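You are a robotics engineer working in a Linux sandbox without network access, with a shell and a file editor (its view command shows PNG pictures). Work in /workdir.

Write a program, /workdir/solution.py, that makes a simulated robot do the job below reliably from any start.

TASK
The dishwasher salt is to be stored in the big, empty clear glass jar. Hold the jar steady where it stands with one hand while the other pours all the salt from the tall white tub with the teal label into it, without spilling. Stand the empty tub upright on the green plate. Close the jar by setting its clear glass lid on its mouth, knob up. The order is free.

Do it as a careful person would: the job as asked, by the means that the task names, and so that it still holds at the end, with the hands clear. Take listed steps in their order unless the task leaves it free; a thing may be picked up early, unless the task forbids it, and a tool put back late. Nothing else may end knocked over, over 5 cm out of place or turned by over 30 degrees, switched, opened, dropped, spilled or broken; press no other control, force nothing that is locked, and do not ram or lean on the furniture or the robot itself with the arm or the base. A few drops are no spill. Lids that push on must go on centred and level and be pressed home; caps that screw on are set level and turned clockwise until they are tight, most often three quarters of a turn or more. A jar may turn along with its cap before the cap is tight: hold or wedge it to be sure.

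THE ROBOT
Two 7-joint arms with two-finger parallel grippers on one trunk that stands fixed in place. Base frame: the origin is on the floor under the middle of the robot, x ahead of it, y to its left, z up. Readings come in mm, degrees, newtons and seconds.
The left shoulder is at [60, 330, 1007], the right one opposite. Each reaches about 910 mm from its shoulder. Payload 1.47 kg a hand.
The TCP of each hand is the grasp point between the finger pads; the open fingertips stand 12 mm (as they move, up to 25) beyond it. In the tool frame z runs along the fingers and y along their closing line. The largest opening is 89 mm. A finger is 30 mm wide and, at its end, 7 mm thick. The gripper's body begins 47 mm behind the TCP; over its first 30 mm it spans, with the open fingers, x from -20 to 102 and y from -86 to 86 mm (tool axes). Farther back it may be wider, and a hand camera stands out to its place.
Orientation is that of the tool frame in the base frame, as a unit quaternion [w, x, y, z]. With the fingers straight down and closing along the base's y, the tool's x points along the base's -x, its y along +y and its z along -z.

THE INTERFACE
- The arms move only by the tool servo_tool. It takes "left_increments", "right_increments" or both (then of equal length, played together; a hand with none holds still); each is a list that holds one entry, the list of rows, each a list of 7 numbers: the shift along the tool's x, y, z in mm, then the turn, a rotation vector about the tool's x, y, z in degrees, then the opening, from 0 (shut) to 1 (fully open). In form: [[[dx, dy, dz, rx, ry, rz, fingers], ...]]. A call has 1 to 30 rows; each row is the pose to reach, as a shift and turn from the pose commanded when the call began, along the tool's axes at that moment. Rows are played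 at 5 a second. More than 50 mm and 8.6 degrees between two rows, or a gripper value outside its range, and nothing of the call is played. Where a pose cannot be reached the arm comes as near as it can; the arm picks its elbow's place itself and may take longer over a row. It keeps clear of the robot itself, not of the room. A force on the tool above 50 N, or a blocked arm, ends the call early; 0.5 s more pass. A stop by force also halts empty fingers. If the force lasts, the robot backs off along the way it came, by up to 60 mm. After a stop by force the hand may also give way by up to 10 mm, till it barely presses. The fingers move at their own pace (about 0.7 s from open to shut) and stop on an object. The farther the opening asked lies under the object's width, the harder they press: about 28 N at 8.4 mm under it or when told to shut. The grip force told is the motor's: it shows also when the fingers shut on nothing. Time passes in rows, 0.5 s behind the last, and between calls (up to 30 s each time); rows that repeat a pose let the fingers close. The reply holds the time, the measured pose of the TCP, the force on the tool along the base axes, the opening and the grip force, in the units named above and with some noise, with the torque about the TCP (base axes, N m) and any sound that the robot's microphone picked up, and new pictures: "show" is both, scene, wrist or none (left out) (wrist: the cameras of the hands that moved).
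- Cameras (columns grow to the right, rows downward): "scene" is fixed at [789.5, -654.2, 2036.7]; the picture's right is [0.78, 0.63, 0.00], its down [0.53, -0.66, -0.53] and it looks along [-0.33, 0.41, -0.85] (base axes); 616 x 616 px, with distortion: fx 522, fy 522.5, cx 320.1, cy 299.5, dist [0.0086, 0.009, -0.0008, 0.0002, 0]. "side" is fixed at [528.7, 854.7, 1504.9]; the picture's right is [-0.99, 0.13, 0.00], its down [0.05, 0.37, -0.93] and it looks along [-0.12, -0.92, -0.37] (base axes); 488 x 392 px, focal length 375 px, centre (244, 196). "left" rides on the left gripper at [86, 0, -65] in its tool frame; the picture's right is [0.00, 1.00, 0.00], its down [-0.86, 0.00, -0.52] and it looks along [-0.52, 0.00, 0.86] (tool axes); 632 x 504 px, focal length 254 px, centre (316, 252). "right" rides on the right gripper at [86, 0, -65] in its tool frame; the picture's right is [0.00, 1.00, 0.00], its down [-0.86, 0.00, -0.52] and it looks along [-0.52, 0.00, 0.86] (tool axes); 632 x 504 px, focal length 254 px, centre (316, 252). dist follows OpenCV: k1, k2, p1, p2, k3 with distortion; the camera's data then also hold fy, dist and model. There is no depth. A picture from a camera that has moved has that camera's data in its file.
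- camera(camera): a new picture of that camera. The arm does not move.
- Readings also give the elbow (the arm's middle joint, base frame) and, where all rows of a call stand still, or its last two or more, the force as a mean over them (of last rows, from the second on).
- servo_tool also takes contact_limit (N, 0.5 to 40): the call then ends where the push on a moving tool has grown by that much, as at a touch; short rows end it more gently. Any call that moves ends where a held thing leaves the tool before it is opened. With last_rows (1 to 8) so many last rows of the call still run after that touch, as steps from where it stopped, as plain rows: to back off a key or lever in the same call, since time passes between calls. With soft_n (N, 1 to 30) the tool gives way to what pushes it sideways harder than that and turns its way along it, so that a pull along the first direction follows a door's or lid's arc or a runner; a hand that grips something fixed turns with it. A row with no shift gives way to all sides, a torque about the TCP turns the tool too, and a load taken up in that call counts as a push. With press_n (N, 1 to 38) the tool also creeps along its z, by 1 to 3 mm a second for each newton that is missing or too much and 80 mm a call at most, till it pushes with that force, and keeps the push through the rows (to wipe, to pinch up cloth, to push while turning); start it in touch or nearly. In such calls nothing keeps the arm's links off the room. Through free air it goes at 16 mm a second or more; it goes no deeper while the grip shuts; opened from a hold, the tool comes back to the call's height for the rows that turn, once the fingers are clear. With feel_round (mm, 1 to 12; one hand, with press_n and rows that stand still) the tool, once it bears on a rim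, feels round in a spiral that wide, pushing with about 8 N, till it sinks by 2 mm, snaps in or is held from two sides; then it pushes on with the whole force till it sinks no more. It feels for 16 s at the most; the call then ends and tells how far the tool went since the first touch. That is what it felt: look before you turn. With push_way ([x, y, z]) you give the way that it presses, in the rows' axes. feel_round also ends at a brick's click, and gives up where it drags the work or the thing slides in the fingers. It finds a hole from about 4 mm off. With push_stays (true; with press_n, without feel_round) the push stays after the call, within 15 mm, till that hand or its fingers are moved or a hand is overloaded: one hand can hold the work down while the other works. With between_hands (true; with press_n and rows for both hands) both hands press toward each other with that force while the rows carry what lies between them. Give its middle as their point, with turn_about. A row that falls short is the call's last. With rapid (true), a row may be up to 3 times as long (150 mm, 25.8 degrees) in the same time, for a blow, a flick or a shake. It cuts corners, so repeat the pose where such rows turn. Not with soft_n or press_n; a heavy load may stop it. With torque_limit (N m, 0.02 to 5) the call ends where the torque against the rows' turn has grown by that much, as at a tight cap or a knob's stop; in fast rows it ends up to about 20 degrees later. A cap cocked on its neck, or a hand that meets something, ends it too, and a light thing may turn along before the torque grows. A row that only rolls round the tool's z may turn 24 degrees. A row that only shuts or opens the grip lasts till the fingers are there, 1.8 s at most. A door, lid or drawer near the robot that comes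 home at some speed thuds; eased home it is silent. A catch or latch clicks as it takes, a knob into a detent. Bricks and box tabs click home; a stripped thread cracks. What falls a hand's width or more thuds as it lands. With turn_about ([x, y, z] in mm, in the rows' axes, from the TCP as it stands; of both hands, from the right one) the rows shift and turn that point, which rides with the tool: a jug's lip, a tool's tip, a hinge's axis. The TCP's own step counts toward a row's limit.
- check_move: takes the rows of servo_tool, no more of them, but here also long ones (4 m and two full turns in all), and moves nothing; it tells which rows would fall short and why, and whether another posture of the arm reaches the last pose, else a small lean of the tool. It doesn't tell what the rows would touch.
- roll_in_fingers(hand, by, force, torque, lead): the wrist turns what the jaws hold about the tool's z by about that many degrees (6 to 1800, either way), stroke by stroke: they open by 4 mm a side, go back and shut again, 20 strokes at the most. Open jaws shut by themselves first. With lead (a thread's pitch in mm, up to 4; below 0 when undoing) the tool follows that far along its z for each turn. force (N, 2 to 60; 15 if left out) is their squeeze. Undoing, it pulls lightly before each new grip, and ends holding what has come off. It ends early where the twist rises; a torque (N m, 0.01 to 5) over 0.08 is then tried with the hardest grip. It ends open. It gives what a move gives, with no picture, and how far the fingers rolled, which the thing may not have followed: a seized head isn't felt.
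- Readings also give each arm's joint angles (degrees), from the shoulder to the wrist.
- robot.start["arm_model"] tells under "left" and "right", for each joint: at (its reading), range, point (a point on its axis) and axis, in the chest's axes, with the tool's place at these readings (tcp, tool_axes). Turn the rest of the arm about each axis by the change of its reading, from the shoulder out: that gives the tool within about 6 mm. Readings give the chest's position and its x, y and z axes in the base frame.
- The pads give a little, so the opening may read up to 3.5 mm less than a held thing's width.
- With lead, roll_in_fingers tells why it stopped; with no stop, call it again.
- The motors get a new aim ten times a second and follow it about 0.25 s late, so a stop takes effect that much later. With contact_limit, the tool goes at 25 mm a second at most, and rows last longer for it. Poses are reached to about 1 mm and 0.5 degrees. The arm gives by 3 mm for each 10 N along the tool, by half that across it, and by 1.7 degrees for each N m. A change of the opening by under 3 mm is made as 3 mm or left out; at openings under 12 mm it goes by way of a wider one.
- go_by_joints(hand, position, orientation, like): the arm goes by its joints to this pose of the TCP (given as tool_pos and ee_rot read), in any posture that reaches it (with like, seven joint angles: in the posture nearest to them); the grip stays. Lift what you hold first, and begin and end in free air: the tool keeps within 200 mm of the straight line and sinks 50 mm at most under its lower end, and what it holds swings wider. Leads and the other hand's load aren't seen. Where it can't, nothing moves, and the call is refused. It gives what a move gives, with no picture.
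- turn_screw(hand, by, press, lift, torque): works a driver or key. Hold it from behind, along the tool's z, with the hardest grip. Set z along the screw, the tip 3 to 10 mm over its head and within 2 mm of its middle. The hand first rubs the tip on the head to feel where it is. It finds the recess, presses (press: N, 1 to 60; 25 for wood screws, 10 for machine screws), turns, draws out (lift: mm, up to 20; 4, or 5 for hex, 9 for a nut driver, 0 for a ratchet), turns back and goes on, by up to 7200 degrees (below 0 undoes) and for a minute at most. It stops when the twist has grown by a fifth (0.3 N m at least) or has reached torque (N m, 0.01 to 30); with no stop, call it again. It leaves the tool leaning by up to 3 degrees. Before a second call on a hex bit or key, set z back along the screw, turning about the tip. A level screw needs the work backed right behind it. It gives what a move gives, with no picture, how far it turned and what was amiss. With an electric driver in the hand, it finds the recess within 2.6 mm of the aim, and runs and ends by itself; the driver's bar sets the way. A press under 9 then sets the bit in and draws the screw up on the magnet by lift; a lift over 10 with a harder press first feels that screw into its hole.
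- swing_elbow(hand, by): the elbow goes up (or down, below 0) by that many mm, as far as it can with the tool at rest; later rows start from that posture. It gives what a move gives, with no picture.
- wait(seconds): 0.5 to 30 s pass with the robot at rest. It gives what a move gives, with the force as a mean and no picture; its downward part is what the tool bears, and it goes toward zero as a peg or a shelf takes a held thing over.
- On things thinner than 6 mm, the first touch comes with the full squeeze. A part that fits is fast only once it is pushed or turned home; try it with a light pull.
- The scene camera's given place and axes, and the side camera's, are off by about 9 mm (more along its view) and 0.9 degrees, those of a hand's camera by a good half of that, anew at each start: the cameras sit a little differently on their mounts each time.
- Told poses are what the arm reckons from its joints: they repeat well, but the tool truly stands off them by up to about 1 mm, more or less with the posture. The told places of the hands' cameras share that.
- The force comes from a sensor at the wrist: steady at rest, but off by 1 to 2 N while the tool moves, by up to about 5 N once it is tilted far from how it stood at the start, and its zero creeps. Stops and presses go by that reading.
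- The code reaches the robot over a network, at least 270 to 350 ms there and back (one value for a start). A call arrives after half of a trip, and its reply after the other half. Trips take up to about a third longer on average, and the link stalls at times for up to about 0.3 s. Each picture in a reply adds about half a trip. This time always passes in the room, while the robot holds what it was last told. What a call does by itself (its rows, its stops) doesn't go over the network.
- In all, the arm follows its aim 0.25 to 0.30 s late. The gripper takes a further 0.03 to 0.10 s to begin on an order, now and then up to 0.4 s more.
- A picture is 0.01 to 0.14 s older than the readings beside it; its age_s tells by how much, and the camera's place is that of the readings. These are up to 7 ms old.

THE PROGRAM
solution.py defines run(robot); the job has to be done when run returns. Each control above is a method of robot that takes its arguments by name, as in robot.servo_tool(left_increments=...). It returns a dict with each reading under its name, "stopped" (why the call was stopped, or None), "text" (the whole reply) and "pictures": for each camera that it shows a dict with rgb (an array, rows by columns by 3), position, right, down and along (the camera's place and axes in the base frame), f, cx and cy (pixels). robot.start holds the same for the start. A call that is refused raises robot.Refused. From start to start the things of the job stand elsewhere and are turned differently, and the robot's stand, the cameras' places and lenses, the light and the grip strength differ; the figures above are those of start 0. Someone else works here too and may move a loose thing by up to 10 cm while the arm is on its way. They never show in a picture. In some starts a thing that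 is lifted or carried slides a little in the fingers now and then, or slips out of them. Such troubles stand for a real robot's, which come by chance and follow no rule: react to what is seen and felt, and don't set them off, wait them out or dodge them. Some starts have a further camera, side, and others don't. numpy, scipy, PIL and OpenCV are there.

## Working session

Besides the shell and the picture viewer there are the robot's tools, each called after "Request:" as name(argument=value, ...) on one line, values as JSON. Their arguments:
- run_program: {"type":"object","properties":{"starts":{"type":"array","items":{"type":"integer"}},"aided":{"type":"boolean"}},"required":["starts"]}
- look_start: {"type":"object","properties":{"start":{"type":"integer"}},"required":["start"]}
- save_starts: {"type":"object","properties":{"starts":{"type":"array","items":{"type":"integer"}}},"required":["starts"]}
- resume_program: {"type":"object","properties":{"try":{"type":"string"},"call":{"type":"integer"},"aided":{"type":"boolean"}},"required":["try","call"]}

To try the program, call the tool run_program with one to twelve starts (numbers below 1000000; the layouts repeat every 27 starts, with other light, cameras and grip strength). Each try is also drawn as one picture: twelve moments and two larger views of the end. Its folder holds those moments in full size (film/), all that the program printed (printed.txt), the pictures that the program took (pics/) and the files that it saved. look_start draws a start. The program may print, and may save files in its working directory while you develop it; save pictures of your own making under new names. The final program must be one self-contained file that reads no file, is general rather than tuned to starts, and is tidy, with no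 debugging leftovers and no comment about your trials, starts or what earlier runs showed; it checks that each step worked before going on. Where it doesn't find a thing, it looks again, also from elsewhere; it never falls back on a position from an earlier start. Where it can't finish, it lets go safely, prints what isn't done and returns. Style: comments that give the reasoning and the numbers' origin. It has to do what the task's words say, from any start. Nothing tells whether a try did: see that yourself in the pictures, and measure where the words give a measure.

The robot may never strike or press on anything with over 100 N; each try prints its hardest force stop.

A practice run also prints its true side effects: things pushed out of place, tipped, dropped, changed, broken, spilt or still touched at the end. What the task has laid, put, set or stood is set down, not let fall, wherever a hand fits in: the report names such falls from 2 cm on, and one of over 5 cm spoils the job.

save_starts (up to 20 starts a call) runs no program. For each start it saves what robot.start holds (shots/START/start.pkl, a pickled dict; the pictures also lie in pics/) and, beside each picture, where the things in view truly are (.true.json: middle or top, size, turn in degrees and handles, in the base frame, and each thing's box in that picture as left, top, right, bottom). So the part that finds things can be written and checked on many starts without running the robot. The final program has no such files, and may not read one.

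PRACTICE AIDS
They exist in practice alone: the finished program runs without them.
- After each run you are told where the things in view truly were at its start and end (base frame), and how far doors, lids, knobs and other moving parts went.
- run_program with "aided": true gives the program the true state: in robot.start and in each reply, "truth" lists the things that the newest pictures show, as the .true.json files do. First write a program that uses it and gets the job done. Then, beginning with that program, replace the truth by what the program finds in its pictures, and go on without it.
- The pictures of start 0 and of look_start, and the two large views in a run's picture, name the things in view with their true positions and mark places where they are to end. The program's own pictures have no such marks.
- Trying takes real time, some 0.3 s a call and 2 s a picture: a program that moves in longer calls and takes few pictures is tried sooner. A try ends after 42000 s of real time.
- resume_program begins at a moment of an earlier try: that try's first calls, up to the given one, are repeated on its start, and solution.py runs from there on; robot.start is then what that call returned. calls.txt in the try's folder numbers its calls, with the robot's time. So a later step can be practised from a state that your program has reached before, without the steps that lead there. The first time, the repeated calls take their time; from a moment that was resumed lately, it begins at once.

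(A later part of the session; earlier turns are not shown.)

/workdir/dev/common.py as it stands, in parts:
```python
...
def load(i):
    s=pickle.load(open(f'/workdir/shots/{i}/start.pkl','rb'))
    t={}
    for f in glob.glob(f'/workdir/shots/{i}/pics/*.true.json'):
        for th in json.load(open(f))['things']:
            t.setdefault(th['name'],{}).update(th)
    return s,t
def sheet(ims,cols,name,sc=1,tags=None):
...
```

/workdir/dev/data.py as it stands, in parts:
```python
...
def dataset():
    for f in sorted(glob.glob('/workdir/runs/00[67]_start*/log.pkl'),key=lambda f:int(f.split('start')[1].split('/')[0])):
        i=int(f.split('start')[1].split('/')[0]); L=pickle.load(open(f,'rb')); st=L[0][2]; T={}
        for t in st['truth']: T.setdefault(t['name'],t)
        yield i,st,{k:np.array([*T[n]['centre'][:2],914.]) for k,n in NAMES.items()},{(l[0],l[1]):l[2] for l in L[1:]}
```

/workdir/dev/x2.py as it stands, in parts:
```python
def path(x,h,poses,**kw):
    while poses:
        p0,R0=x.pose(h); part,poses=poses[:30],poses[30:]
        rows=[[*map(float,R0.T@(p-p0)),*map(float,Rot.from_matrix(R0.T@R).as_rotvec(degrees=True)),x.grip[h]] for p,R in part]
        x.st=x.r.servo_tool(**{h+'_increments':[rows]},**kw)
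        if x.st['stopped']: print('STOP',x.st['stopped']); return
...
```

```bash
cd /workdir; cat dev/x2.py dev/x3.py; cat dev/common.py dev/view0.py dev/fcal.py dev/prof.py dev/data.py
```

```text
def path(x,h,poses,**kw):
    while poses:
        p0,R0=x.pose(h); part,poses=poses[:30],poses[30:]
        rows=[[*map(float,R0.T@(p-p0)),*map(float,Rot.from_matrix(R0.T@R).as_rotvec(degrees=True)),x.grip[h]] for p,R in part]
        x.st=x.r.servo_tool(**{h+'_increments':[rows]},**kw)
        if x.st['stopped']: print('STOP',x.st['stopped']); return
def wait(x,s=0.6): x.st=x.r.wait(seconds=s)
def run(robot):
    x=X(robot); T=truth(robot.start)
    jar,lid,tub,plate=[np.array([*T[n]['centre'][:2],914.]) for n in('glass jar','glass jar lid','softener salt tub','side plate')]
    al,h,gam,pd=20,63,20,115
    a=x.arm['right']; b=np.degrees(np.arctan2(tub[1]+330,tub[0]-60)); bp=np.degrees(np.arctan2(plate[1]+330,plate[0]-60))
    R=side(b); g=tub+UP*h-hd(b)*5; pre=g-hd(b)*75+UP*30; hi=pre+UP*200
    q,ok=ik_sw(a,hi,R,[-60,50,70,120,-60,40,90],60); print(q.round(),ok)
    x.joints('right',hi,R,q); x.rep('right','hi'); x.snap('right','hi')
    x.move('right',pre,R); x.rep('right','pre'); x.snap('right','pre')
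    x.move('right',g,R,step=5,contact_limit=3); x.rep('right','g'); x.snap('right','g')
    x.move('right',g,R,grip=0,hold=3); x.rep('right','closed'); print(x.st['text']); x.snap('right','closed')
    x.move('right',g+UP*30,R,step=10,hold=2); x.rep('right','lifted'); wait(x); x.rep('right','lifted'); x.snap('right','lifted')
    # left hand
    pl,Rl=hold_pose(70,35,25); pl=pl+jar; al_=x.arm['left']
    up=pl-Rl[:,2]*60+UP*40
    q,ok=ik_sw(al_,up+UP*40,Rl,[20,0,0,90,0,60,0],30); print(q.round(),ok)
    x.joints('left',up+UP*40,Rl,q); x.rep('left','up')
    x.move('left',pl-Rl[:,2]*45,Rl,grip=0.35); x.rep('left','pre'); x.snap('left','holdpre')
    x.move('left',pl,Rl,step=5,contact_limit=3); x.rep('left','in'); x.snap('left','holdin')
    x.move('left',pl,Rl,grip=0,hold=3); x.rep('left','pinch'); wait(x); x.rep('left','pinch'); x.snap('left','pinch'); print(x.st.get('truth'))
    pp=lambda th:(lambda r:(r[0]+jar,r[1]))(pour_pose(al,h,gam,pd,th,22,np.interp(th,[0,30,45,60,75,95,120,135],[150,100,72,50,36,20,20,30])))
    zt=pp(0)[0][2]
    x.move('right',np.r_[g[:2],zt],R,step=25); x.move('right',*pp(0),step=25); x.rep('right','p0')
    path(x,'right',[pp(t) for t in np.arange(4,45,4)]); x.rep('right','p44'); x.snap('right','p44'); x.snap('scene','p44')
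    for t0 in range(44,134,15):
        path(x,'right',[pp(t) for t in np.arange(t0+1.5,t0+15.1,1.5)]); x.rep('right',f'p{t0+15}'); x.rep('left'); x.snap('right',f'p{t0+15}')
        if t0 in (74,119): x.snap('left',f'p{t0+15}'); x.snap('scene',f'p{t0+15}')
    path(x,'right',[pp(t) for t in np.arange(130,-1,-5)]); x.rep('right','back'); x.snap('right','back')
    Rp=side(bp); gp=plate+UP*(h+3)-hd(bp)*5
    x.move('right',np.r_[gp[:2],zt],Rp,step=30); x.rep('right','overplate'); x.snap('right','overplate')
    x.move('left',pl,Rl,grip=0.35,hold=2); x.move('left',pl-Rl[:,2]*45,Rl,step=10); x.move('left',up+UP*40,Rl); x.snap('left','released')
    x.move('right',gp+UP*25,Rp,step=30); wait(x); x.rep('right','aboveplate')
    x.move('right',gp-UP*10,Rp,step=2,contact_limit=3); x.rep('right','down'); print(x.st['text']); x.snap('right','down')
    p,_=x.pose('right'); x.move('right',p,Rp,grip=1,hold=2); x.move('right',p-hd(bp)*65+UP*30,Rp,step=10); x.rep('right','out'); x.move('right',p-hd(bp)*65+UP*230,Rp); x.snap('right','placed')
    # lid
    bl=np.degrees(np.arctan2(lid[1]-330,lid[0]-60)); bj=np.degrees(np.arctan2(jar[1]-330,jar[0]-60))
    R=side(bl,55); k=lid+UP*60-R[:,2]*8
    x.move('left',np.r_[k[:2],1230],R,grip=0.75); x.move('left',k+UP*70,R); x.rep('left','lidpre'); x.snap('left','lidpre')
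    x.move('left',k,R,step=5,contact_limit=3); x.rep('left','lidg'); x.snap('left','lidg')
    x.move('left',k,R,grip=0,hold=3); x.rep('left','lidclosed'); x.snap('left','lidclosed')
    x.move('left',k+UP*30,R,step=10); wait(x); x.rep('left','lidlift'); x.snap('left','lidlift')
    Rj=side(bj,55); kj=jar+UP*(60+210)-Rj[:,2]*8
    x.move('left',np.r_[k[:2],kj[2]+50],R,step=25); x.move('left',kj+UP*50,Rj,step=25); x.rep('left','overjar'); x.snap('left','overjar')
    x.move('left',kj-UP*15,Rj,step=3,contact_limit=3); x.rep('left','liddown'); wait(x); x.rep('left','liddown'); x.snap('left','liddown')
    p,_=x.pose('left'); x.move('left',p,Rj,grip=.75,hold=2); x.move('left',p+UP*80,Rj,step=15); x.snap('left','done'); x.snap('scene','done')
    x.save()
def run(robot):
    x=X(robot); T=truth(robot.start); x.log.append(('start',None,robot.start))
    jar,lid,tub,plate=[np.array([*T[n]['centre'][:2],914.]) for n in('glass jar','glass jar lid','softener salt tub','side plate')]
    rng=np.random.default_rng(int(jar[0]+robot.start['pictures']['scene']['f'])); nz=lambda s:np.r_[rng.normal(0,s,2),0]
    for h,y,sw in (('left',250,30),('right',-280,60)):
        R=side(0,62); p=np.array([525,y,1295.]); q,ok=ik_sw(x.arm[h],p,R,[0,0,0,90,0,60,0] if h=='left' else [-60,50,70,120,-60,40,90],sw); print(q.round(),ok)
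        x.joints(h,p,R,q); x.rep(h,'survey')
    x.snap('left','survey'); x.snap('right','survey'); x.snap('scene','survey')
    bear=lambda h,c:np.degrees(np.arctan2(c[1]-(330 if h=='left' else -330),c[0]-60))
    def over(h,c,z,tag,pitch=59):
        R=side(bear(h,c),pitch); x.move(h,c+UP*z-R@CAMP,R); x.rep(h,tag); x.snap(h,tag)
    over('right',tub+nz(5),330,'tub_top')
    b=bear('right',tub); R=side(b); g=tub+UP*63-hd(b)*5+nz(2); pre=g-hd(b)*75+UP*30
    x.move('right',pre+UP*90,R); x.move('right',pre,R); x.rep('right','pre'); x.snap('right','tub_pre')
    over('left',jar+nz(5),390,'jar_top')
    pl,Rl=hold_pose(70,35,25); pl=pl+jar+nz(1)
    x.move('left',pl-Rl[:,2]*60+UP*20,Rl,grip=.35); x.rep('left','holdpre'); x.snap('left','holdpre')
    x.move('left',pl-Rl[:,2]*60+UP*80,Rl,grip=1)
    over('left',lid+nz(5),400,'lid_high'); over('left',lid+nz(5),235,'lid_top')
    x.save()
import pickle, json, glob, numpy as np, cv2, os
def load(i):
    s=pickle.load(open(f'/workdir/shots/{i}/start.pkl','rb'))
    t={}
    for f in glob.glob(f'/workdir/shots/{i}/pics/*.true.json'):
        for th in json.load(open(f))['things']:
            t.setdefault(th['name'],{}).update(th)
    return s,t
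def sheet(ims,cols,name,sc=1,tags=None):
    H=max(i.shape[0] for i in ims); W=max(i.shape[1] for i in ims); out=[]
    for k,im in enumerate(ims):
        c=np.zeros((H,W,3),np.uint8); c[:im.shape[0],:im.shape[1]]=im[...,::-1] if im.ndim==3 else im[...,None]
        c=cv2.resize(c,None,fx=sc,fy=sc,interpolation=cv2.INTER_AREA if sc<1 else cv2.INTER_CUBIC)
        if tags: cv2.putText(c,str(tags[k]),(5,20),0,0.6,(0,255,255),2)
        out.append(c)
    while len(out)%cols: out.append(np.zeros_like(out[0]))
    cv2.imwrite(name,np.vstack([np.hstack(out[k:k+cols]) for k in range(0,len(out),cols)]))
import numpy as np, cv2
from scipy.spatial.transform import Rotation as Rot
from scipy.optimize import least_squares
from scipy import ndimage as ndi
CAMP=np.array([86,0,-65.]); CAMR=np.array([[0,1,0],[-0.8564,0,-0.5164],[-0.5164,0,0.8564]]).T
def quat2R(q): return Rot.from_quat([q[1],q[2],q[3],q[0]]).as_matrix()
class View:
    def __init__(s,pic,mount=np.zeros(6)):
        s.rgb=pic['rgb']; s.f=np.array([pic['f'],pic.get('fy',pic['f'])]); s.c=np.array([pic['cx'],pic['cy']])-0.5
        s.dist=pic.get('dist'); R=Rot.from_matrix(np.column_stack([pic['right'],pic['down'],pic['along']])).as_matrix()
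        s.pos=np.array(pic['position'])+R@mount[:3]; s.R=R@Rot.from_rotvec(mount[3:],degrees=True).as_matrix()
    def project(s,P):
        q=(P-s.pos)@s.R; m=q[...,:2]/np.maximum(q[...,2:],1e-3)
        return m*s.f+s.c
    def ray(s,uv):
        m=(np.asarray(uv,float)-s.c)/s.f; d=np.concatenate([m,np.ones(m.shape[:-1]+(1,))],-1)@s.R.T
        return d/np.linalg.norm(d,axis=-1,keepdims=True)
def sample(img,uv): return ndi.map_coordinates(img,[uv[...,1],uv[...,0]],order=1,mode='nearest')
import sys; sys.path.insert(0,'/workdir/dev')
from common import *; from view0 import *
np.set_printoptions(precision=2,suppress=True,linewidth=200)
pics=[]
for i in range(40):
    s,t=load(i)
    for h in ('left','right'): pics.append((i,h,s['pictures'][h],np.array(s[h+'_tool_pos']),quat2R(s[h+'_ee_rot']),s[h+'_gripper_width']))
print(np.mean([R.T@(p['position']-tp) for _,_,p,tp,R,_ in pics],0))
def model(m):
    # segments for the +y finger; dark side given by an inside point
    seg=[((-11,44.45,m[0]),(11,44.45,m[0])),((-15+m[1],44.45,8),(-15+m[1],44.45,-20)),((15,47,12+m[2]),(15,50.5,12+m[2])),((15,51.5+m[3],10),(15,51.5+m[3],-2)),((15,52.5+m[4],-9),(15,52.5+m[4],-23))]
    P=[];T=[]
    for a,b in seg:
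        a=np.array(a,float);b=np.array(b,float);n=max(5,int(np.linalg.norm(b-a)/1.5))
        for sy in (1,-1):
            for u in np.linspace(0,1,n): P.append((a+u*(b-a))*[1,sy,1]); T.append((b-a)*[1,sy,1]/np.linalg.norm(b-a))
    return np.array(P),np.array(T)
def proj(pic,tp,R,mt,P): return View(pic,mt).project(P@R.T+tp)
def measure(pic,tp,R,mt,m,reach):
    P,T=model(m); uv=proj(pic,tp,R,mt,P); t=proj(pic,tp,R,mt,P+T*0.1)-uv; t/=np.linalg.norm(t,axis=1,keepdims=True); n=t[:,::-1]*[1,-1]
    ins=proj(pic,tp,R,mt,np.column_stack([np.zeros(len(P)),np.sign(P[:,1])*47,np.full(len(P),-5)]))
    n*=np.sign(((uv-ins)*n).sum(1))[:,None]
    g=cv2.GaussianBlur(pic['rgb'].astype(np.float32).mean(2),(0,0),0.7)
    o=np.arange(-reach,reach+.01,.25); S=uv[:,None]+n[:,None]*o[None,:,None]
    d=sample(g,S+n[:,None]*.75)-sample(g,S-n[:,None]*.75); k=d.argmax(1)
    return uv+n*o[k][:,None],n,d.max(1)>15,uv,g
def coarse(pic,tp,R,m):
    _,n,_,uv,g=measure(pic,tp,R,np.zeros(6),m,1); P,_=model(m); v=View(pic); q=(P@R.T+tp-v.pos)@v.R
    G=np.stack(np.meshgrid(*[np.arange(-14,14.1,1)]*3),-1).reshape(-1,1,3); qq=q[None,::3]-G; u=qq[...,:2]/qq[...,2:]*v.f+v.c
    g=np.minimum(g,120); sc=(sample(g,u+n[::3]*2.5)-sample(g,u-n[::3]*2.5)).mean(1); return np.r_[G[sc.argmax(),0],0,0,0]
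if __name__=='__main__':
    m=np.array([12,0,0,0,0.]); M=[coarse(p,tp,R,m) for _,_,p,tp,R,_ in pics]
    for it in range(6):
        obs=[];rs=[]
        for k,(i,h,p,tp,R,w) in enumerate(pics):
            e,n,ok,_,_=measure(p,tp,R,M[k],m,4 if it<2 else 2); P,_=model(m)
            f=lambda x: np.r_[(((proj(p,tp,R,x,P)-e)*n).sum(1)/0.5)[ok],x[:3]/4,x[3:]/0.1]
            r=least_squares(f,M[k],loss='soft_l1'); M[k]=r.x; obs.append((e,n,ok)); rs.append(np.median(np.abs(r.fun[:-6]))*.5)
        def f(mm):
            P,_=model(mm); return np.concatenate([(((proj(p,tp,R,M[k],P)-obs[k][0])*obs[k][1]).sum(1))[obs[k][2]] for k,(i,h,p,tp,R,w) in enumerate(pics)])
        m=least_squares(f,m,loss='soft_l1',f_scale=.3).x
        print(it,m,np.mean(M,0),np.std(M,0),np.mean(rs),np.max(rs))
    for k in range(0,20): print(pics[k][:2],M[k],rs[k])
    pickle.dump((m,M),open('/workdir/dev/fcal.pkl','wb'))
import sys; sys.path.insert(0,'/workdir/dev')
from common import *; from view0 import *
m,M=pickle.load(open('/workdir/dev/fcal.pkl','rb'))
L=pickle.load(open('/workdir/runs/004_start7/log.pkl','rb'))
mt={'left':M[14],'right':M[15]}
V={l[0]:View(l[2]['pictures'][l[1]],mt[l[1]]) for l in L if l[1] in mt}
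jar=np.array([609,-3,914.]); lid=np.array([585,277,914.]); tub=np.array([575,-268,914.])
def meridian(v,c,R,Z0,Z1,S=5):
    """picture resampled on the vertical plane through the axis"""
    d=c-v.pos; d[2]=0; d/=np.linalg.norm(d); e=np.array([d[1],-d[0],0])
    r,z=np.meshgrid(np.arange(-R,R,1/S),np.arange(Z1,Z0,-1/S)); P=c+r[...,None]*e+z[...,None]*[0,0,1]
    uv=v.project(P).astype(np.float32); im=cv2.remap(v.rgb,uv[...,0],uv[...,1],cv2.INTER_CUBIC).copy()
    for k in range(-R//10*10+10,R,10):
        for zz in range(Z0//10*10+10,Z1,10): cv2.circle(im,(int((k+R)*S),int((Z1-zz)*S)),2 if (k%50 or zz%50) else 4,(255,0,0),-1)
    return im
def ortho(v,c,z,R,S=4):
    y,x=np.meshgrid(np.arange(R,-R,-1/S),np.arange(R,-R,-1/S)); P=c+np.stack([x,y,x*0+z],-1)
    uv=v.project(P).astype(np.float32); return cv2.remap(v.rgb,uv[...,0],uv[...,1],cv2.INTER_CUBIC).copy()
def radial(v,c,z,R):
    a=np.linspace(0,2*np.pi,180,endpoint=False); r=np.arange(0,R,.25)
    P=c+np.stack([r[:,None]*np.cos(a),r[:,None]*np.sin(a),z+0*r[:,None]*a],-1)
    return r,sample(v.rgb.astype(np.float32).mean(2),v.project(P))
if __name__=='__main__':
    # ring strength as a function of (r,z), combined over several views
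    ims=[]
    for c,names,R,Z in ((lid,['lid_top','lid_pre','lid_high','lid_high2'],75,(-10,80)),(jar,['jar_top','jar_high','jar_obl','jar_side_rim'],100,(140,235)),(tub,['tub_top','tub_high','side_high','side_low','side_near'],50,(100,150))):
        for n in names:
            rows=[]
            for z in np.arange(Z[1],Z[0],-.5):
                r,S=radial(V[n],c,z,R); g=S[4:]-S[:-4]; rows.append(np.clip(g,-6,6).mean(1))
            im=np.clip(128+np.array(rows)*35,0,255).astype(np.uint8); im=cv2.resize(im,None,fx=1,fy=2); im=np.dstack([im]*3)
            for k in range(0,R,10):
                for zz in range(Z[0]+10,Z[1],10): cv2.circle(im,(int(k*4-2),int((Z[1]-zz)*4)),1 if (k%50 or zz%50) else 3,(255,0,0),-1)
            ims.append(im)
    sheet(ims[:12],4,'/workdir/v/a.png')
    sheet([meridian(V['jar_side_rim2'],jar,110,-20,240,3),meridian(V['jar_side_rim2'],lid,80,-20,90,4),meridian(V['side_low'],tub,60,-20,160,4)],3,'/workdir/v/b.png')
import sys; sys.path.insert(0,'/workdir/dev')
from common import *
NAMES={'jar':'glass jar','lid':'glass jar lid','tub':'softener salt tub','plate':'side plate'}
def dataset():
    for f in sorted(glob.glob('/workdir/runs/00[67]_start*/log.pkl'),key=lambda f:int(f.split('start')[1].split('/')[0])):
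        i=int(f.split('start')[1].split('/')[0]); L=pickle.load(open(f,'rb')); st=L[0][2]; T={}
        for t in st['truth']: T.setdefault(t['name'],t)
        yield i,st,{k:np.array([*T[n]['centre'][:2],914.]) for k,n in NAMES.items()},{(l[0],l[1]):l[2] for l in L[1:]}
```

```bash
cd /workdir; cat > /tmp/v.py <<'E'
import sys; sys.path.insert(0,'/workdir/dev')
from data import *
for i,st,T,D in dataset():
    if i in (3,):
        ks=[('survey','left'),('survey','right'),('survey','scene'),('tub_top','right'),('tub_pre','right'),('jar_top','left'),('holdpre','left'),('lid_high','left'),('lid_top','left')]
        sheet([D[k]['pictures'][k[1]]['rgb'] for k in ks],3,'/workdir/v/a.png',0.9,[str(k) for k in ks])
        print(T)
E
python /tmp/v.py
```

```text
{'jar': array([553.,  85., 914.]), 'lid': array([526., 323., 914.]), 'tub': array([572., -94., 914.]), 'plate': array([ 499., -384.,  914.])}
```

View /workdir/v/a.png

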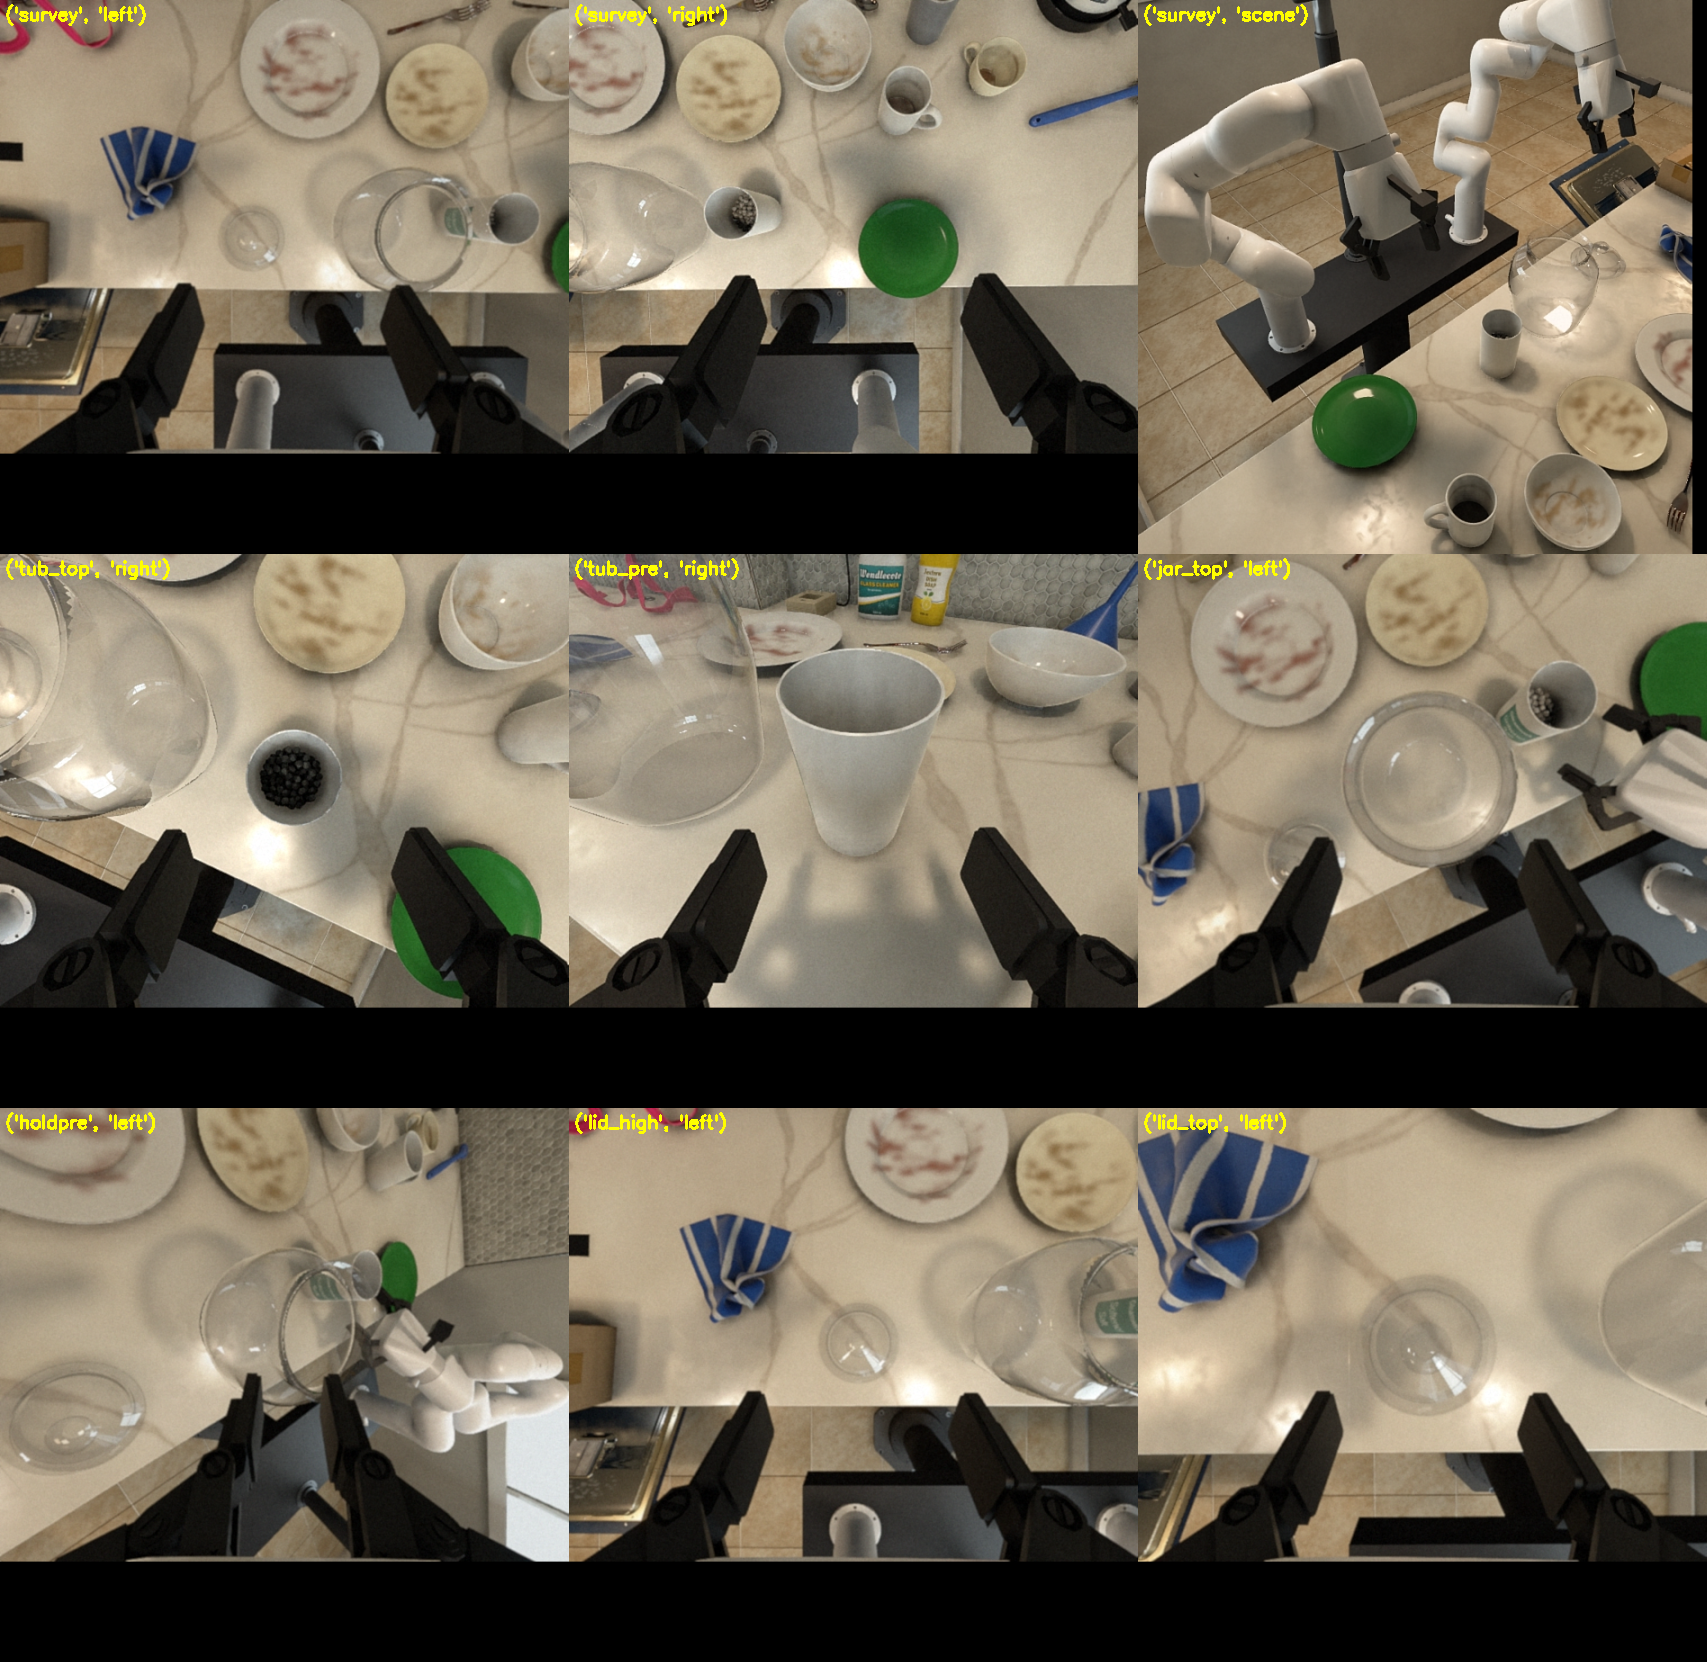

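```bash
mkdir -p /workdir/src; cd /workdir; cat > dev/p0.py <<'E'
import sys; sys.path.insert(0,'/workdir/dev')
from data import *
from scipy.spatial.transform import Rotation as Rot
from scipy.optimize import least_squares
np.set_printoptions(precision=2,suppress=True,linewidth=200)
def quat2R(q): return Rot.from_quat([q[1],q[2],q[3],q[0]]).as_matrix()
def sample(img,uv):
    sh=uv.shape[:-1]; u=uv.reshape(-1,2).astype(np.float32); n=len(u); pad=(-n)%1024
    u=np.vstack([u,np.zeros((pad,2),np.float32)]).reshape(-1,1024,2)
    o=cv2.remap(img,u,None,cv2.INTER_LINEAR); return o.reshape(-1,*img.shape[2:])[:n].reshape(*sh,*img.shape[2:])
class View:
    def __init__(s,pic,mount=np.zeros(6),sig=0.9):
        s.rgb=pic['rgb']; s.f=np.array([pic['f'],pic.get('fy',pic['f'])]); s.c=np.array([pic['cx'],pic['cy']])-0.5
        R=Rot.from_matrix(np.column_stack([pic['right'],pic['down'],pic['along']])).as_matrix()
        s.pos=np.array(pic['position'])+R@mount[:3]; s.R=R@Rot.from_rotvec(mount[3:],degrees=True).as_matrix()
        g=cv2.GaussianBlur(np.log(s.rgb.astype(np.float32).mean(2)+20),(0,0),sig)
        G=np.dstack([cv2.Scharr(g,-1,1,0),cv2.Scharr(g,-1,0,1)])/32; m=np.linalg.norm(G,axis=2); s.k=1.5*np.median(m[:280])
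        s.G=G/np.sqrt(m*m+s.k**2)[...,None]
    def project(s,P):
        q=(P-s.pos)@s.R; m=q[...,:2]/np.maximum(q[...,2:],1e-3)
        return m*s.f+s.c
SEG=[((-11,44.45,12.17),(11,44.45,12.17)),((-14.9,44.45,8),(-14.9,44.45,-20)),((15,47,11.55),(15,50.5,11.55)),((15,51.6,10),(15,51.6,-2)),((15,52.6,-9),(15,52.6,-23))]
P=[];T=[]
for a,b in SEG:
    a=np.array(a,float);b=np.array(b,float);n=max(5,int(np.linalg.norm(b-a)/1.5))
    for sy in (1,-1):
        for u in np.linspace(0,1,n): P.append((a+u*(b-a))*[1,sy,1]); T.append((b-a)*[1,sy,1]/np.linalg.norm(b-a))
FP,FT=np.array(P),np.array(T)
def calib(reps,h):
    r=reps[0]; pic=r['pictures'][h]; tp=np.array(r[h+'_tool_pos']); R=quat2R(r[h+'_ee_rot']); v=View(pic)
    g=np.max([cv2.GaussianBlur(x['pictures'][h]['rgb'].astype(np.float32).mean(2),(0,0),0.7) for x in reps],0)
    cam=lambda P:(P@R.T+tp-v.pos)@v.R
    def pr(q,m): q=(q-m[:3])@Rot.from_rotvec(m[3:],degrees=True).as_matrix(); return q[...,:2]/q[...,2:]*v.f+v.c
    q=cam(FP); z=np.zeros(6); uv=pr(q,z); t=pr(cam(FP+.1*FT),z)-uv; t/=np.linalg.norm(t,axis=1,keepdims=True); n=t[:,::-1]*[1,-1]
    ins=pr(cam(np.column_stack([np.zeros(len(FP)),np.sign(FP[:,1])*47,np.full(len(FP),-5)])),z); n*=np.sign(((uv-ins)*n).sum(1))[:,None]
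    G=np.stack(np.meshgrid(*[np.arange(-18,18.1,1)]*3),-1).reshape(-1,1,3); qq=q[None,::3]-G; u=qq[...,:2]/qq[...,2:]*v.f+v.c
    gg=np.minimum(g,120); m=np.r_[G[(sample(gg,u+n[::3]*2.5)-sample(gg,u-n[::3]*2.5)).mean(1).argmax(),0],0,0,0]
    for reach in (4,2,2):
        uv=pr(q,m); o=np.arange(-reach,reach+.01,.125); S=uv[:,None]+n[:,None]*o[None,:,None]
        d=sample(g,S+n[:,None]*.75)-sample(g,S-n[:,None]*.75); e=uv+n*o[d.argmax(1)][:,None]; ok=d.max(1)>15
        res=least_squares(lambda x: np.r_[(((pr(q,x)-e)*n).sum(1)/0.5)[ok],x[:3]/4,x[3:]/0.1],m,loss='soft_l1'); m=res.x
    return m,np.median(np.abs(res.fun[:-6]))*.5,ok.mean()
if __name__=='__main__':
    DS=[]
    for i,st,T,D in dataset():
        M={}
        for h,more in (('left',['jar_top','lid_high','lid_top']),('right',['tub_top','tub_pre'])):
            a=calib([st,D['survey',h]],h); b=calib([st,D['survey',h]]+[D[k,h] for k in more],h); M[h]=b[0]
            print(i,h,a[0],round(a[1],2),round(a[2],2),b[0]-a[0],round(b[1],2))
        DS.append((i,st,T,D,M))
    pickle.dump(DS,open('/workdir/dev/ds.pkl','wb'))
E
python dev/p0.py
```

```text
0 left [-0.35 -0.6   4.08 -0.16 -0.16  0.1 ] 0.13 1.0 [ 0.09 -0.06  0.02 -0.03 -0.04  0.01] 0.14
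0 right [-0.93  3.52 -6.44  0.03 -0.22  0.14] 0.13 1.0 [ 0.05 -0.02 -0.03 -0.02 -0.02 -0.01] 0.13
1 left [ 3.2  -0.88 -6.49  0.12  0.4  -0.57] 0.13 0.97 [-0.35 -0.18 -0.46 -0.04  0.19  0.01] 0.23
1 right [-3.4   3.34  2.52 -0.05 -0.8  -0.46] 0.2 0.98 [-0.23 -0.01  0.03 -0.02  0.1  -0.02] 0.22
2 left [-2.67  1.73 -1.53 -0.02 -0.38  0.12] 0.23 0.99 [-0.12 -0.05 -0.06 -0.    0.06 -0.01] 0.22
2 right [ 0.83 -4.14  7.49  0.18 -0.2  -0.3 ] 0.17 0.99 [-0.05 -0.05  0.03 -0.02  0.01 -0.03] 0.17
3 left [-2.23 -3.25  1.16  0.36 -0.67 -0.2 ] 0.22 1.0 [-0.47  0.14 -0.41  0.12  0.22 -0.06] 0.23
3 right [-5.03  2.29 12.11 -0.06 -0.1   0.48] 0.16 0.98 [ 0.   -0.05 -0.   -0.03  0.    0.02] 0.19
4 left [ 0.42  0.06  8.61 -0.1   0.2   0.12] 0.17 1.0 [ 0.19  0.06 -0.22  0.06 -0.04  0.07] 0.25
4 right [-0.09  2.41 -8.75  0.2  -0.03  0.  ] 0.13 0.99 [ 0.02 -0.02  0.02 -0.02 -0.01 -0.01] 0.12
5 left [-1.37  2.34 -5.52  0.15 -0.02 -0.04] 0.13 1.0 [ 0.   -0.12  0.07 -0.04 -0.01 -0.01] 0.12
5 right [-3.41  2.49 -3.69  0.04 -0.31  0.22] 0.24 1.0 [ 0.08 -0.03 -0.04 -0.   -0.04  0.04] 0.25
8 left [ 4.18 -0.62 -0.1  -0.    0.19 -0.18] 0.25 1.0 [-0.02  0.01 -0.13  0.05 -0.02 -0.06] 0.3
8 right [ 1.63 -1.39  3.03  0.02  0.24 -0.05] 0.13 0.98 [ 0.03 -0.01 -0.01 -0.   -0.01  0.  ] 0.12
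9 left [ 1.17 -1.19  2.72  0.01  0.63  0.29] 0.13 1.0 [ 0.01 -0.01 -0.02  0.02  0.    0.02] 0.13
9 right [ 1.9   1.01  6.09 -0.05  0.39  0.13] 0.24 0.98 [ 0.03  0.   -0.01 -0.01 -0.01  0.01] 0.15
10 left [ 3.63  2.19  0.42 -0.04  0.42  0.14] 0.25 1.0 [ 0.13 -0.12 -0.23 -0.05 -0.03 -0.01] 0.26
10 right [-1.02 -0.99  2.65  0.08 -0.13  0.24] 0.25 1.0 [-0.02  0.01  0.03  0.02 -0.01 -0.04] 0.25
11 left [ 0.54 -0.61  3.36 -0.02  0.61 -0.11] 0.14 1.0 [ 0.13  0.13 -0.2   0.07 -0.04  0.05] 0.13
11 right [-1.63  5.02 -6.25  0.01 -1.04 -0.2 ] 0.13 1.0 [ 0.2  -0.03  0.02 -0.01 -0.07  0.03] 0.14
12 left [-3.42  0.36 -4.45  0.04 -0.22  0.47] 0.19 1.0 [ 0.09 -0.07 -0.39 -0.02  0.02  0.1 ] 0.24
12 right [-1.09 -0.11 -4.68  0.08 -0.07 -0.26] 0.14 0.99 [-0.04 -0.02  0.04 -0.02  0.02 -0.  ] 0.12
13 left [ 1.2  -1.26  8.36 -0.02  0.32 -0.52] 0.24 1.0 [ 0.3  -0.03  0.11  0.   -0.12  0.04] 0.23
13 right [ 3.42 -0.03  1.67  0.01  0.3  -0.56] 0.14 0.98 [-0.1  -0.01 -0.03  0.    0.04 -0.02] 0.19
14 left [ 1.36 -0.42 -2.04  0.05  0.02 -0.11] 0.17 1.0 [-0.26 -0.2  -0.3  -0.04  0.1  -0.05] 0.36
14 right [ 2.18 -5.43  6.76  0.08  0.72  0.15] 0.14 0.97 [-0.19 -0.05  0.04 -0.02  0.08 -0.02] 0.16
15 left [ 5.59  0.52 -8.08  0.07  0.46 -0.54] 0.26 0.97 [ 0.02 -0.18 -0.3  -0.01  0.01 -0.01] 0.24
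15 right [-0.92 -3.59 -1.54  0.86 -0.06  0.49] 0.24 0.97 [ 0.03 -0.44  0.19 -0.23  0.01  0.05] 0.26
16 left [-2.29  2.13  0.69  0.01 -0.37 -0.1 ] 0.13 1.0 [-0.18 -0.16 -0.22 -0.06  0.08 -0.01] 0.14
16 right [ 1.47 -1.51  9.54 -0.    0.33 -0.19] 0.25 0.97 [-0.23  0.    0.01 -0.01  0.1  -0.05] 0.25
17 left [ 0.39  1.62  2.77 -0.09  0.02  0.09] 0.16 0.99 [-0.15  0.15 -0.33  0.09  0.13  0.08] 0.25
17 right [ 2.29  1.93  3.45 -0.16  0.44  0.01] 0.27 0.98 [ 0.2  -0.    0.06 -0.01 -0.08  0.02] 0.25
18 left [ 1.48 -0.36  4.51 -0.1   0.56  0.11] 0.15 1.0 [-0.12 -0.04 -0.18  0.08 -0.02 -0.06] 0.23
18 right [ 3.75  0.34 -0.9   0.01  1.13  0.2 ] 0.25 0.98 [-0.18  0.02  0.04  0.01  0.09 -0.04] 0.26
19 left [ 3.77 -0.41 -1.74  0.07  0.8   0.08] 0.25 1.0 [-0.25 -0.16 -0.33 -0.01  0.12 -0.05] 0.25
19 right [-3.18 -4.74  4.52  0.   -0.82  0.01] 0.26 0.98 [-0.11 -0.08  0.07 -0.01  0.03 -0.  ] 0.25
20 left [ 1.45 -4.29 -4.8   0.21  0.32  0.56] 0.25 1.0 [-0.06  0.09 -0.48  0.11  0.06  0.04] 0.25
20 right [ 0.85 -4.11 -2.21  0.32  0.12 -0.09] 0.15 1.0 [ 0.11  0.03 -0.01 -0.01 -0.04  0.01] 0.13
21 left [-3.17 -0.38 -1.76  0.1  -0.19  0.19] 0.14 1.0 [ 0.07 -0.09 -0.16 -0.03 -0.02  0.01] 0.15
21 right [-5.57  1.07 -5.89  0.01 -0.38  0.37] 0.25 1.0 [ 0.11  0.08 -0.13  0.02 -0.04 -0.02] 0.23
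22 left [ 1.07  2.93 -1.75 -0.04  0.09 -0.37] 0.19 1.0 [ 0.08 -0.06  0.07 -0.01 -0.05 -0.  ] 0.23
22 right [ 2.79  2.08  3.18 -0.05  0.11 -0.15] 0.25 0.98 [-0.02  0.02  0.02  0.01  0.02 -0.02] 0.27
23 left [-2.43  0.94  5.44 -0.   -0.25  0.02] 0.22 1.0 [ 0.02 -0.01  0.02  0.    0.   -0.01] 0.23
23 right [-0.18 -3.59 -4.94  0.64 -0.14 -0.21] 0.24 0.98 [-0.01 -0.02  0.01 -0.02  0.    0.  ] 0.25
24 left [-0.73  0.1   4.36 -0.03 -0.2  -0.23] 0.11 1.0 [ 0.08 -0.04  0.01  0.01 -0.04  0.  ] 0.13
24 right [-2.82  2.86  2.85 -0.04 -0.29 -0.62] 0.13 0.98 [-0.11 -0.04 -0.04 -0.02  0.04 -0.01] 0.14
26 left [-0.94  0.32 11.29 -0.65 -0.   -0.06] 0.26 1.0 [ 0.02  0.03 -0.02  0.04 -0.01 -0.  ] 0.25
26 right [-3.46 -0.71 12.69 -0.09 -1.28 -0.1 ] 0.27 0.98 [-0.11 -0.06  0.07 -0.05  0.05 -0.02] 0.22
```

```bash
cd /workdir; cat > dev/p1.py <<'E'
import sys; sys.path.insert(0,'/workdir/dev')
from p0 import *
DS=pickle.load(open('/workdir/dev/ds.pkl','rb'))
a=np.linspace(0,2*np.pi,120,endpoint=False); E=np.stack([np.cos(a),np.sin(a),0*a],-1); Tn=np.stack([-np.sin(a),np.cos(a),0*a],-1)
def ringmap(v,c,rs,zs):
    P=c+rs[None,:,None,None]*E+zs[:,None,None,None]*np.array([0,0,1.]); uv=v.project(P); t=v.project(P+.1*Tn)-uv; t/=np.linalg.norm(t,axis=-1,keepdims=True)
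    n=np.stack([-t[...,1],t[...,0]],-1); g=sample(v.G,uv); gn=(g*n).sum(-1); gt=(g*t).sum(-1)
    return gn.mean(-1),(gn**2-gt**2).mean(-1)
import matplotlib; matplotlib.use('Agg'); import matplotlib.pyplot as plt
jobs=[('lid',[('lid_top','left'),('lid_high','left'),('survey','left'),('holdpre','left')],np.arange(5,75,.5),np.arange(-10,80,1.)),
('jar',[('jar_top','left'),('survey','left'),('holdpre','left'),('survey','right')],np.arange(40,100,.5),np.arange(150,240,1.)),
('tub',[('tub_top','right'),('tub_pre','right'),('survey','right'),('jar_top','left')],np.arange(25,50,.25),np.arange(110,150,.5))]
fig,ax=plt.subplots(6,4,figsize=(18,20))
for j,(name,views,rs,zs) in enumerate(jobs):
    for k,key in enumerate(views):
        A=np.mean([ringmap(View(D[key]['pictures'][key[1]],M[key[1]]),T[name],rs,zs) for i,st,T,D,M in DS if i!=14],0)
        for s in (0,1):
            x=ax[2*j+s,k]; x.imshow(A[s],origin='lower',extent=[rs[0],rs[-1],zs[0],zs[-1]],vmin=-.8,vmax=.8,cmap='RdBu_r',aspect='auto'); x.set_title(f'{name} {key} {"signed" if s==0 else "unsigned"}'); x.grid(alpha=.3)
plt.tight_layout(); plt.savefig('/workdir/v/a.png',dpi=85)
E
python dev/p1.py
```

```text
Traceback (most recent call last):
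  File "/workdir/dev/p1.py", line 9, in <module>
    import matplotlib; matplotlib.use('Agg'); import matplotlib.pyplot as plt
    ^^^^^^^^^^^^^^^^^
ModuleNotFoundError: No module named 'matplotlib'
```

```bash
cd /workdir; python - <<'E'
s=open('dev/p1.py').read()
s=s.replace("import matplotlib; matplotlib.use('Agg'); import matplotlib.pyplot as plt\n","""
def heat(A,rs,zs,title,W=440,H=270):
    A=np.clip(A[::-1]/.8,-1,1); im=np.dstack([1+np.minimum(A,0),1-np.abs(A),1-np.maximum(A,0)]); im=cv2.resize((im*255).astype(np.uint8),(W,H),interpolation=cv2.INTER_LINEAR)
    for r in range(0,300,10):
        x=int((r-rs[0]+.5*(rs[1]-rs[0]))/(len(rs)*(rs[1]-rs[0]))*W); y=int(H-(r-zs[0]+.5*(zs[1]-zs[0]))/(len(zs)*(zs[1]-zs[0]))*H)
        if 0<=x<W: im[::3,x]=0; cv2.putText(im,str(r),(x+2,H-4),0,.4,(0,0,0),1)
        if 0<=y<H: im[y,::3]=0; cv2.putText(im,str(r),(2,y-2),0,.4,(0,0,0),1)
    cv2.putText(im,title,(40,14),0,.45,(0,90,0),1); return np.pad(im,((2,2),(2,2),(0,0)))
""")
i=s.index('fig,ax')
s=s[:i]+"""if __name__=='__main__':
  ims=[]
  for j,(name,views,rs,zs) in enumerate(jobs):
    AA=[np.mean([ringmap(View(D[key]['pictures'][key[1]],M[key[1]]),T[name],rs,zs) for i,st,T,D,M in DS if i!=14],0) for key in views]
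    for s in (0,1): ims+=[heat(A[s],rs,zs,f'{name} {key} {"signed" if s==0 else "unsigned"}') for A,key in zip(AA,views)]
  sheet(ims,4,'/workdir/v/a.png')
"""
open('dev/p1.py','w').write(s)
E
python dev/p1.py
```

```text
(no output)
```

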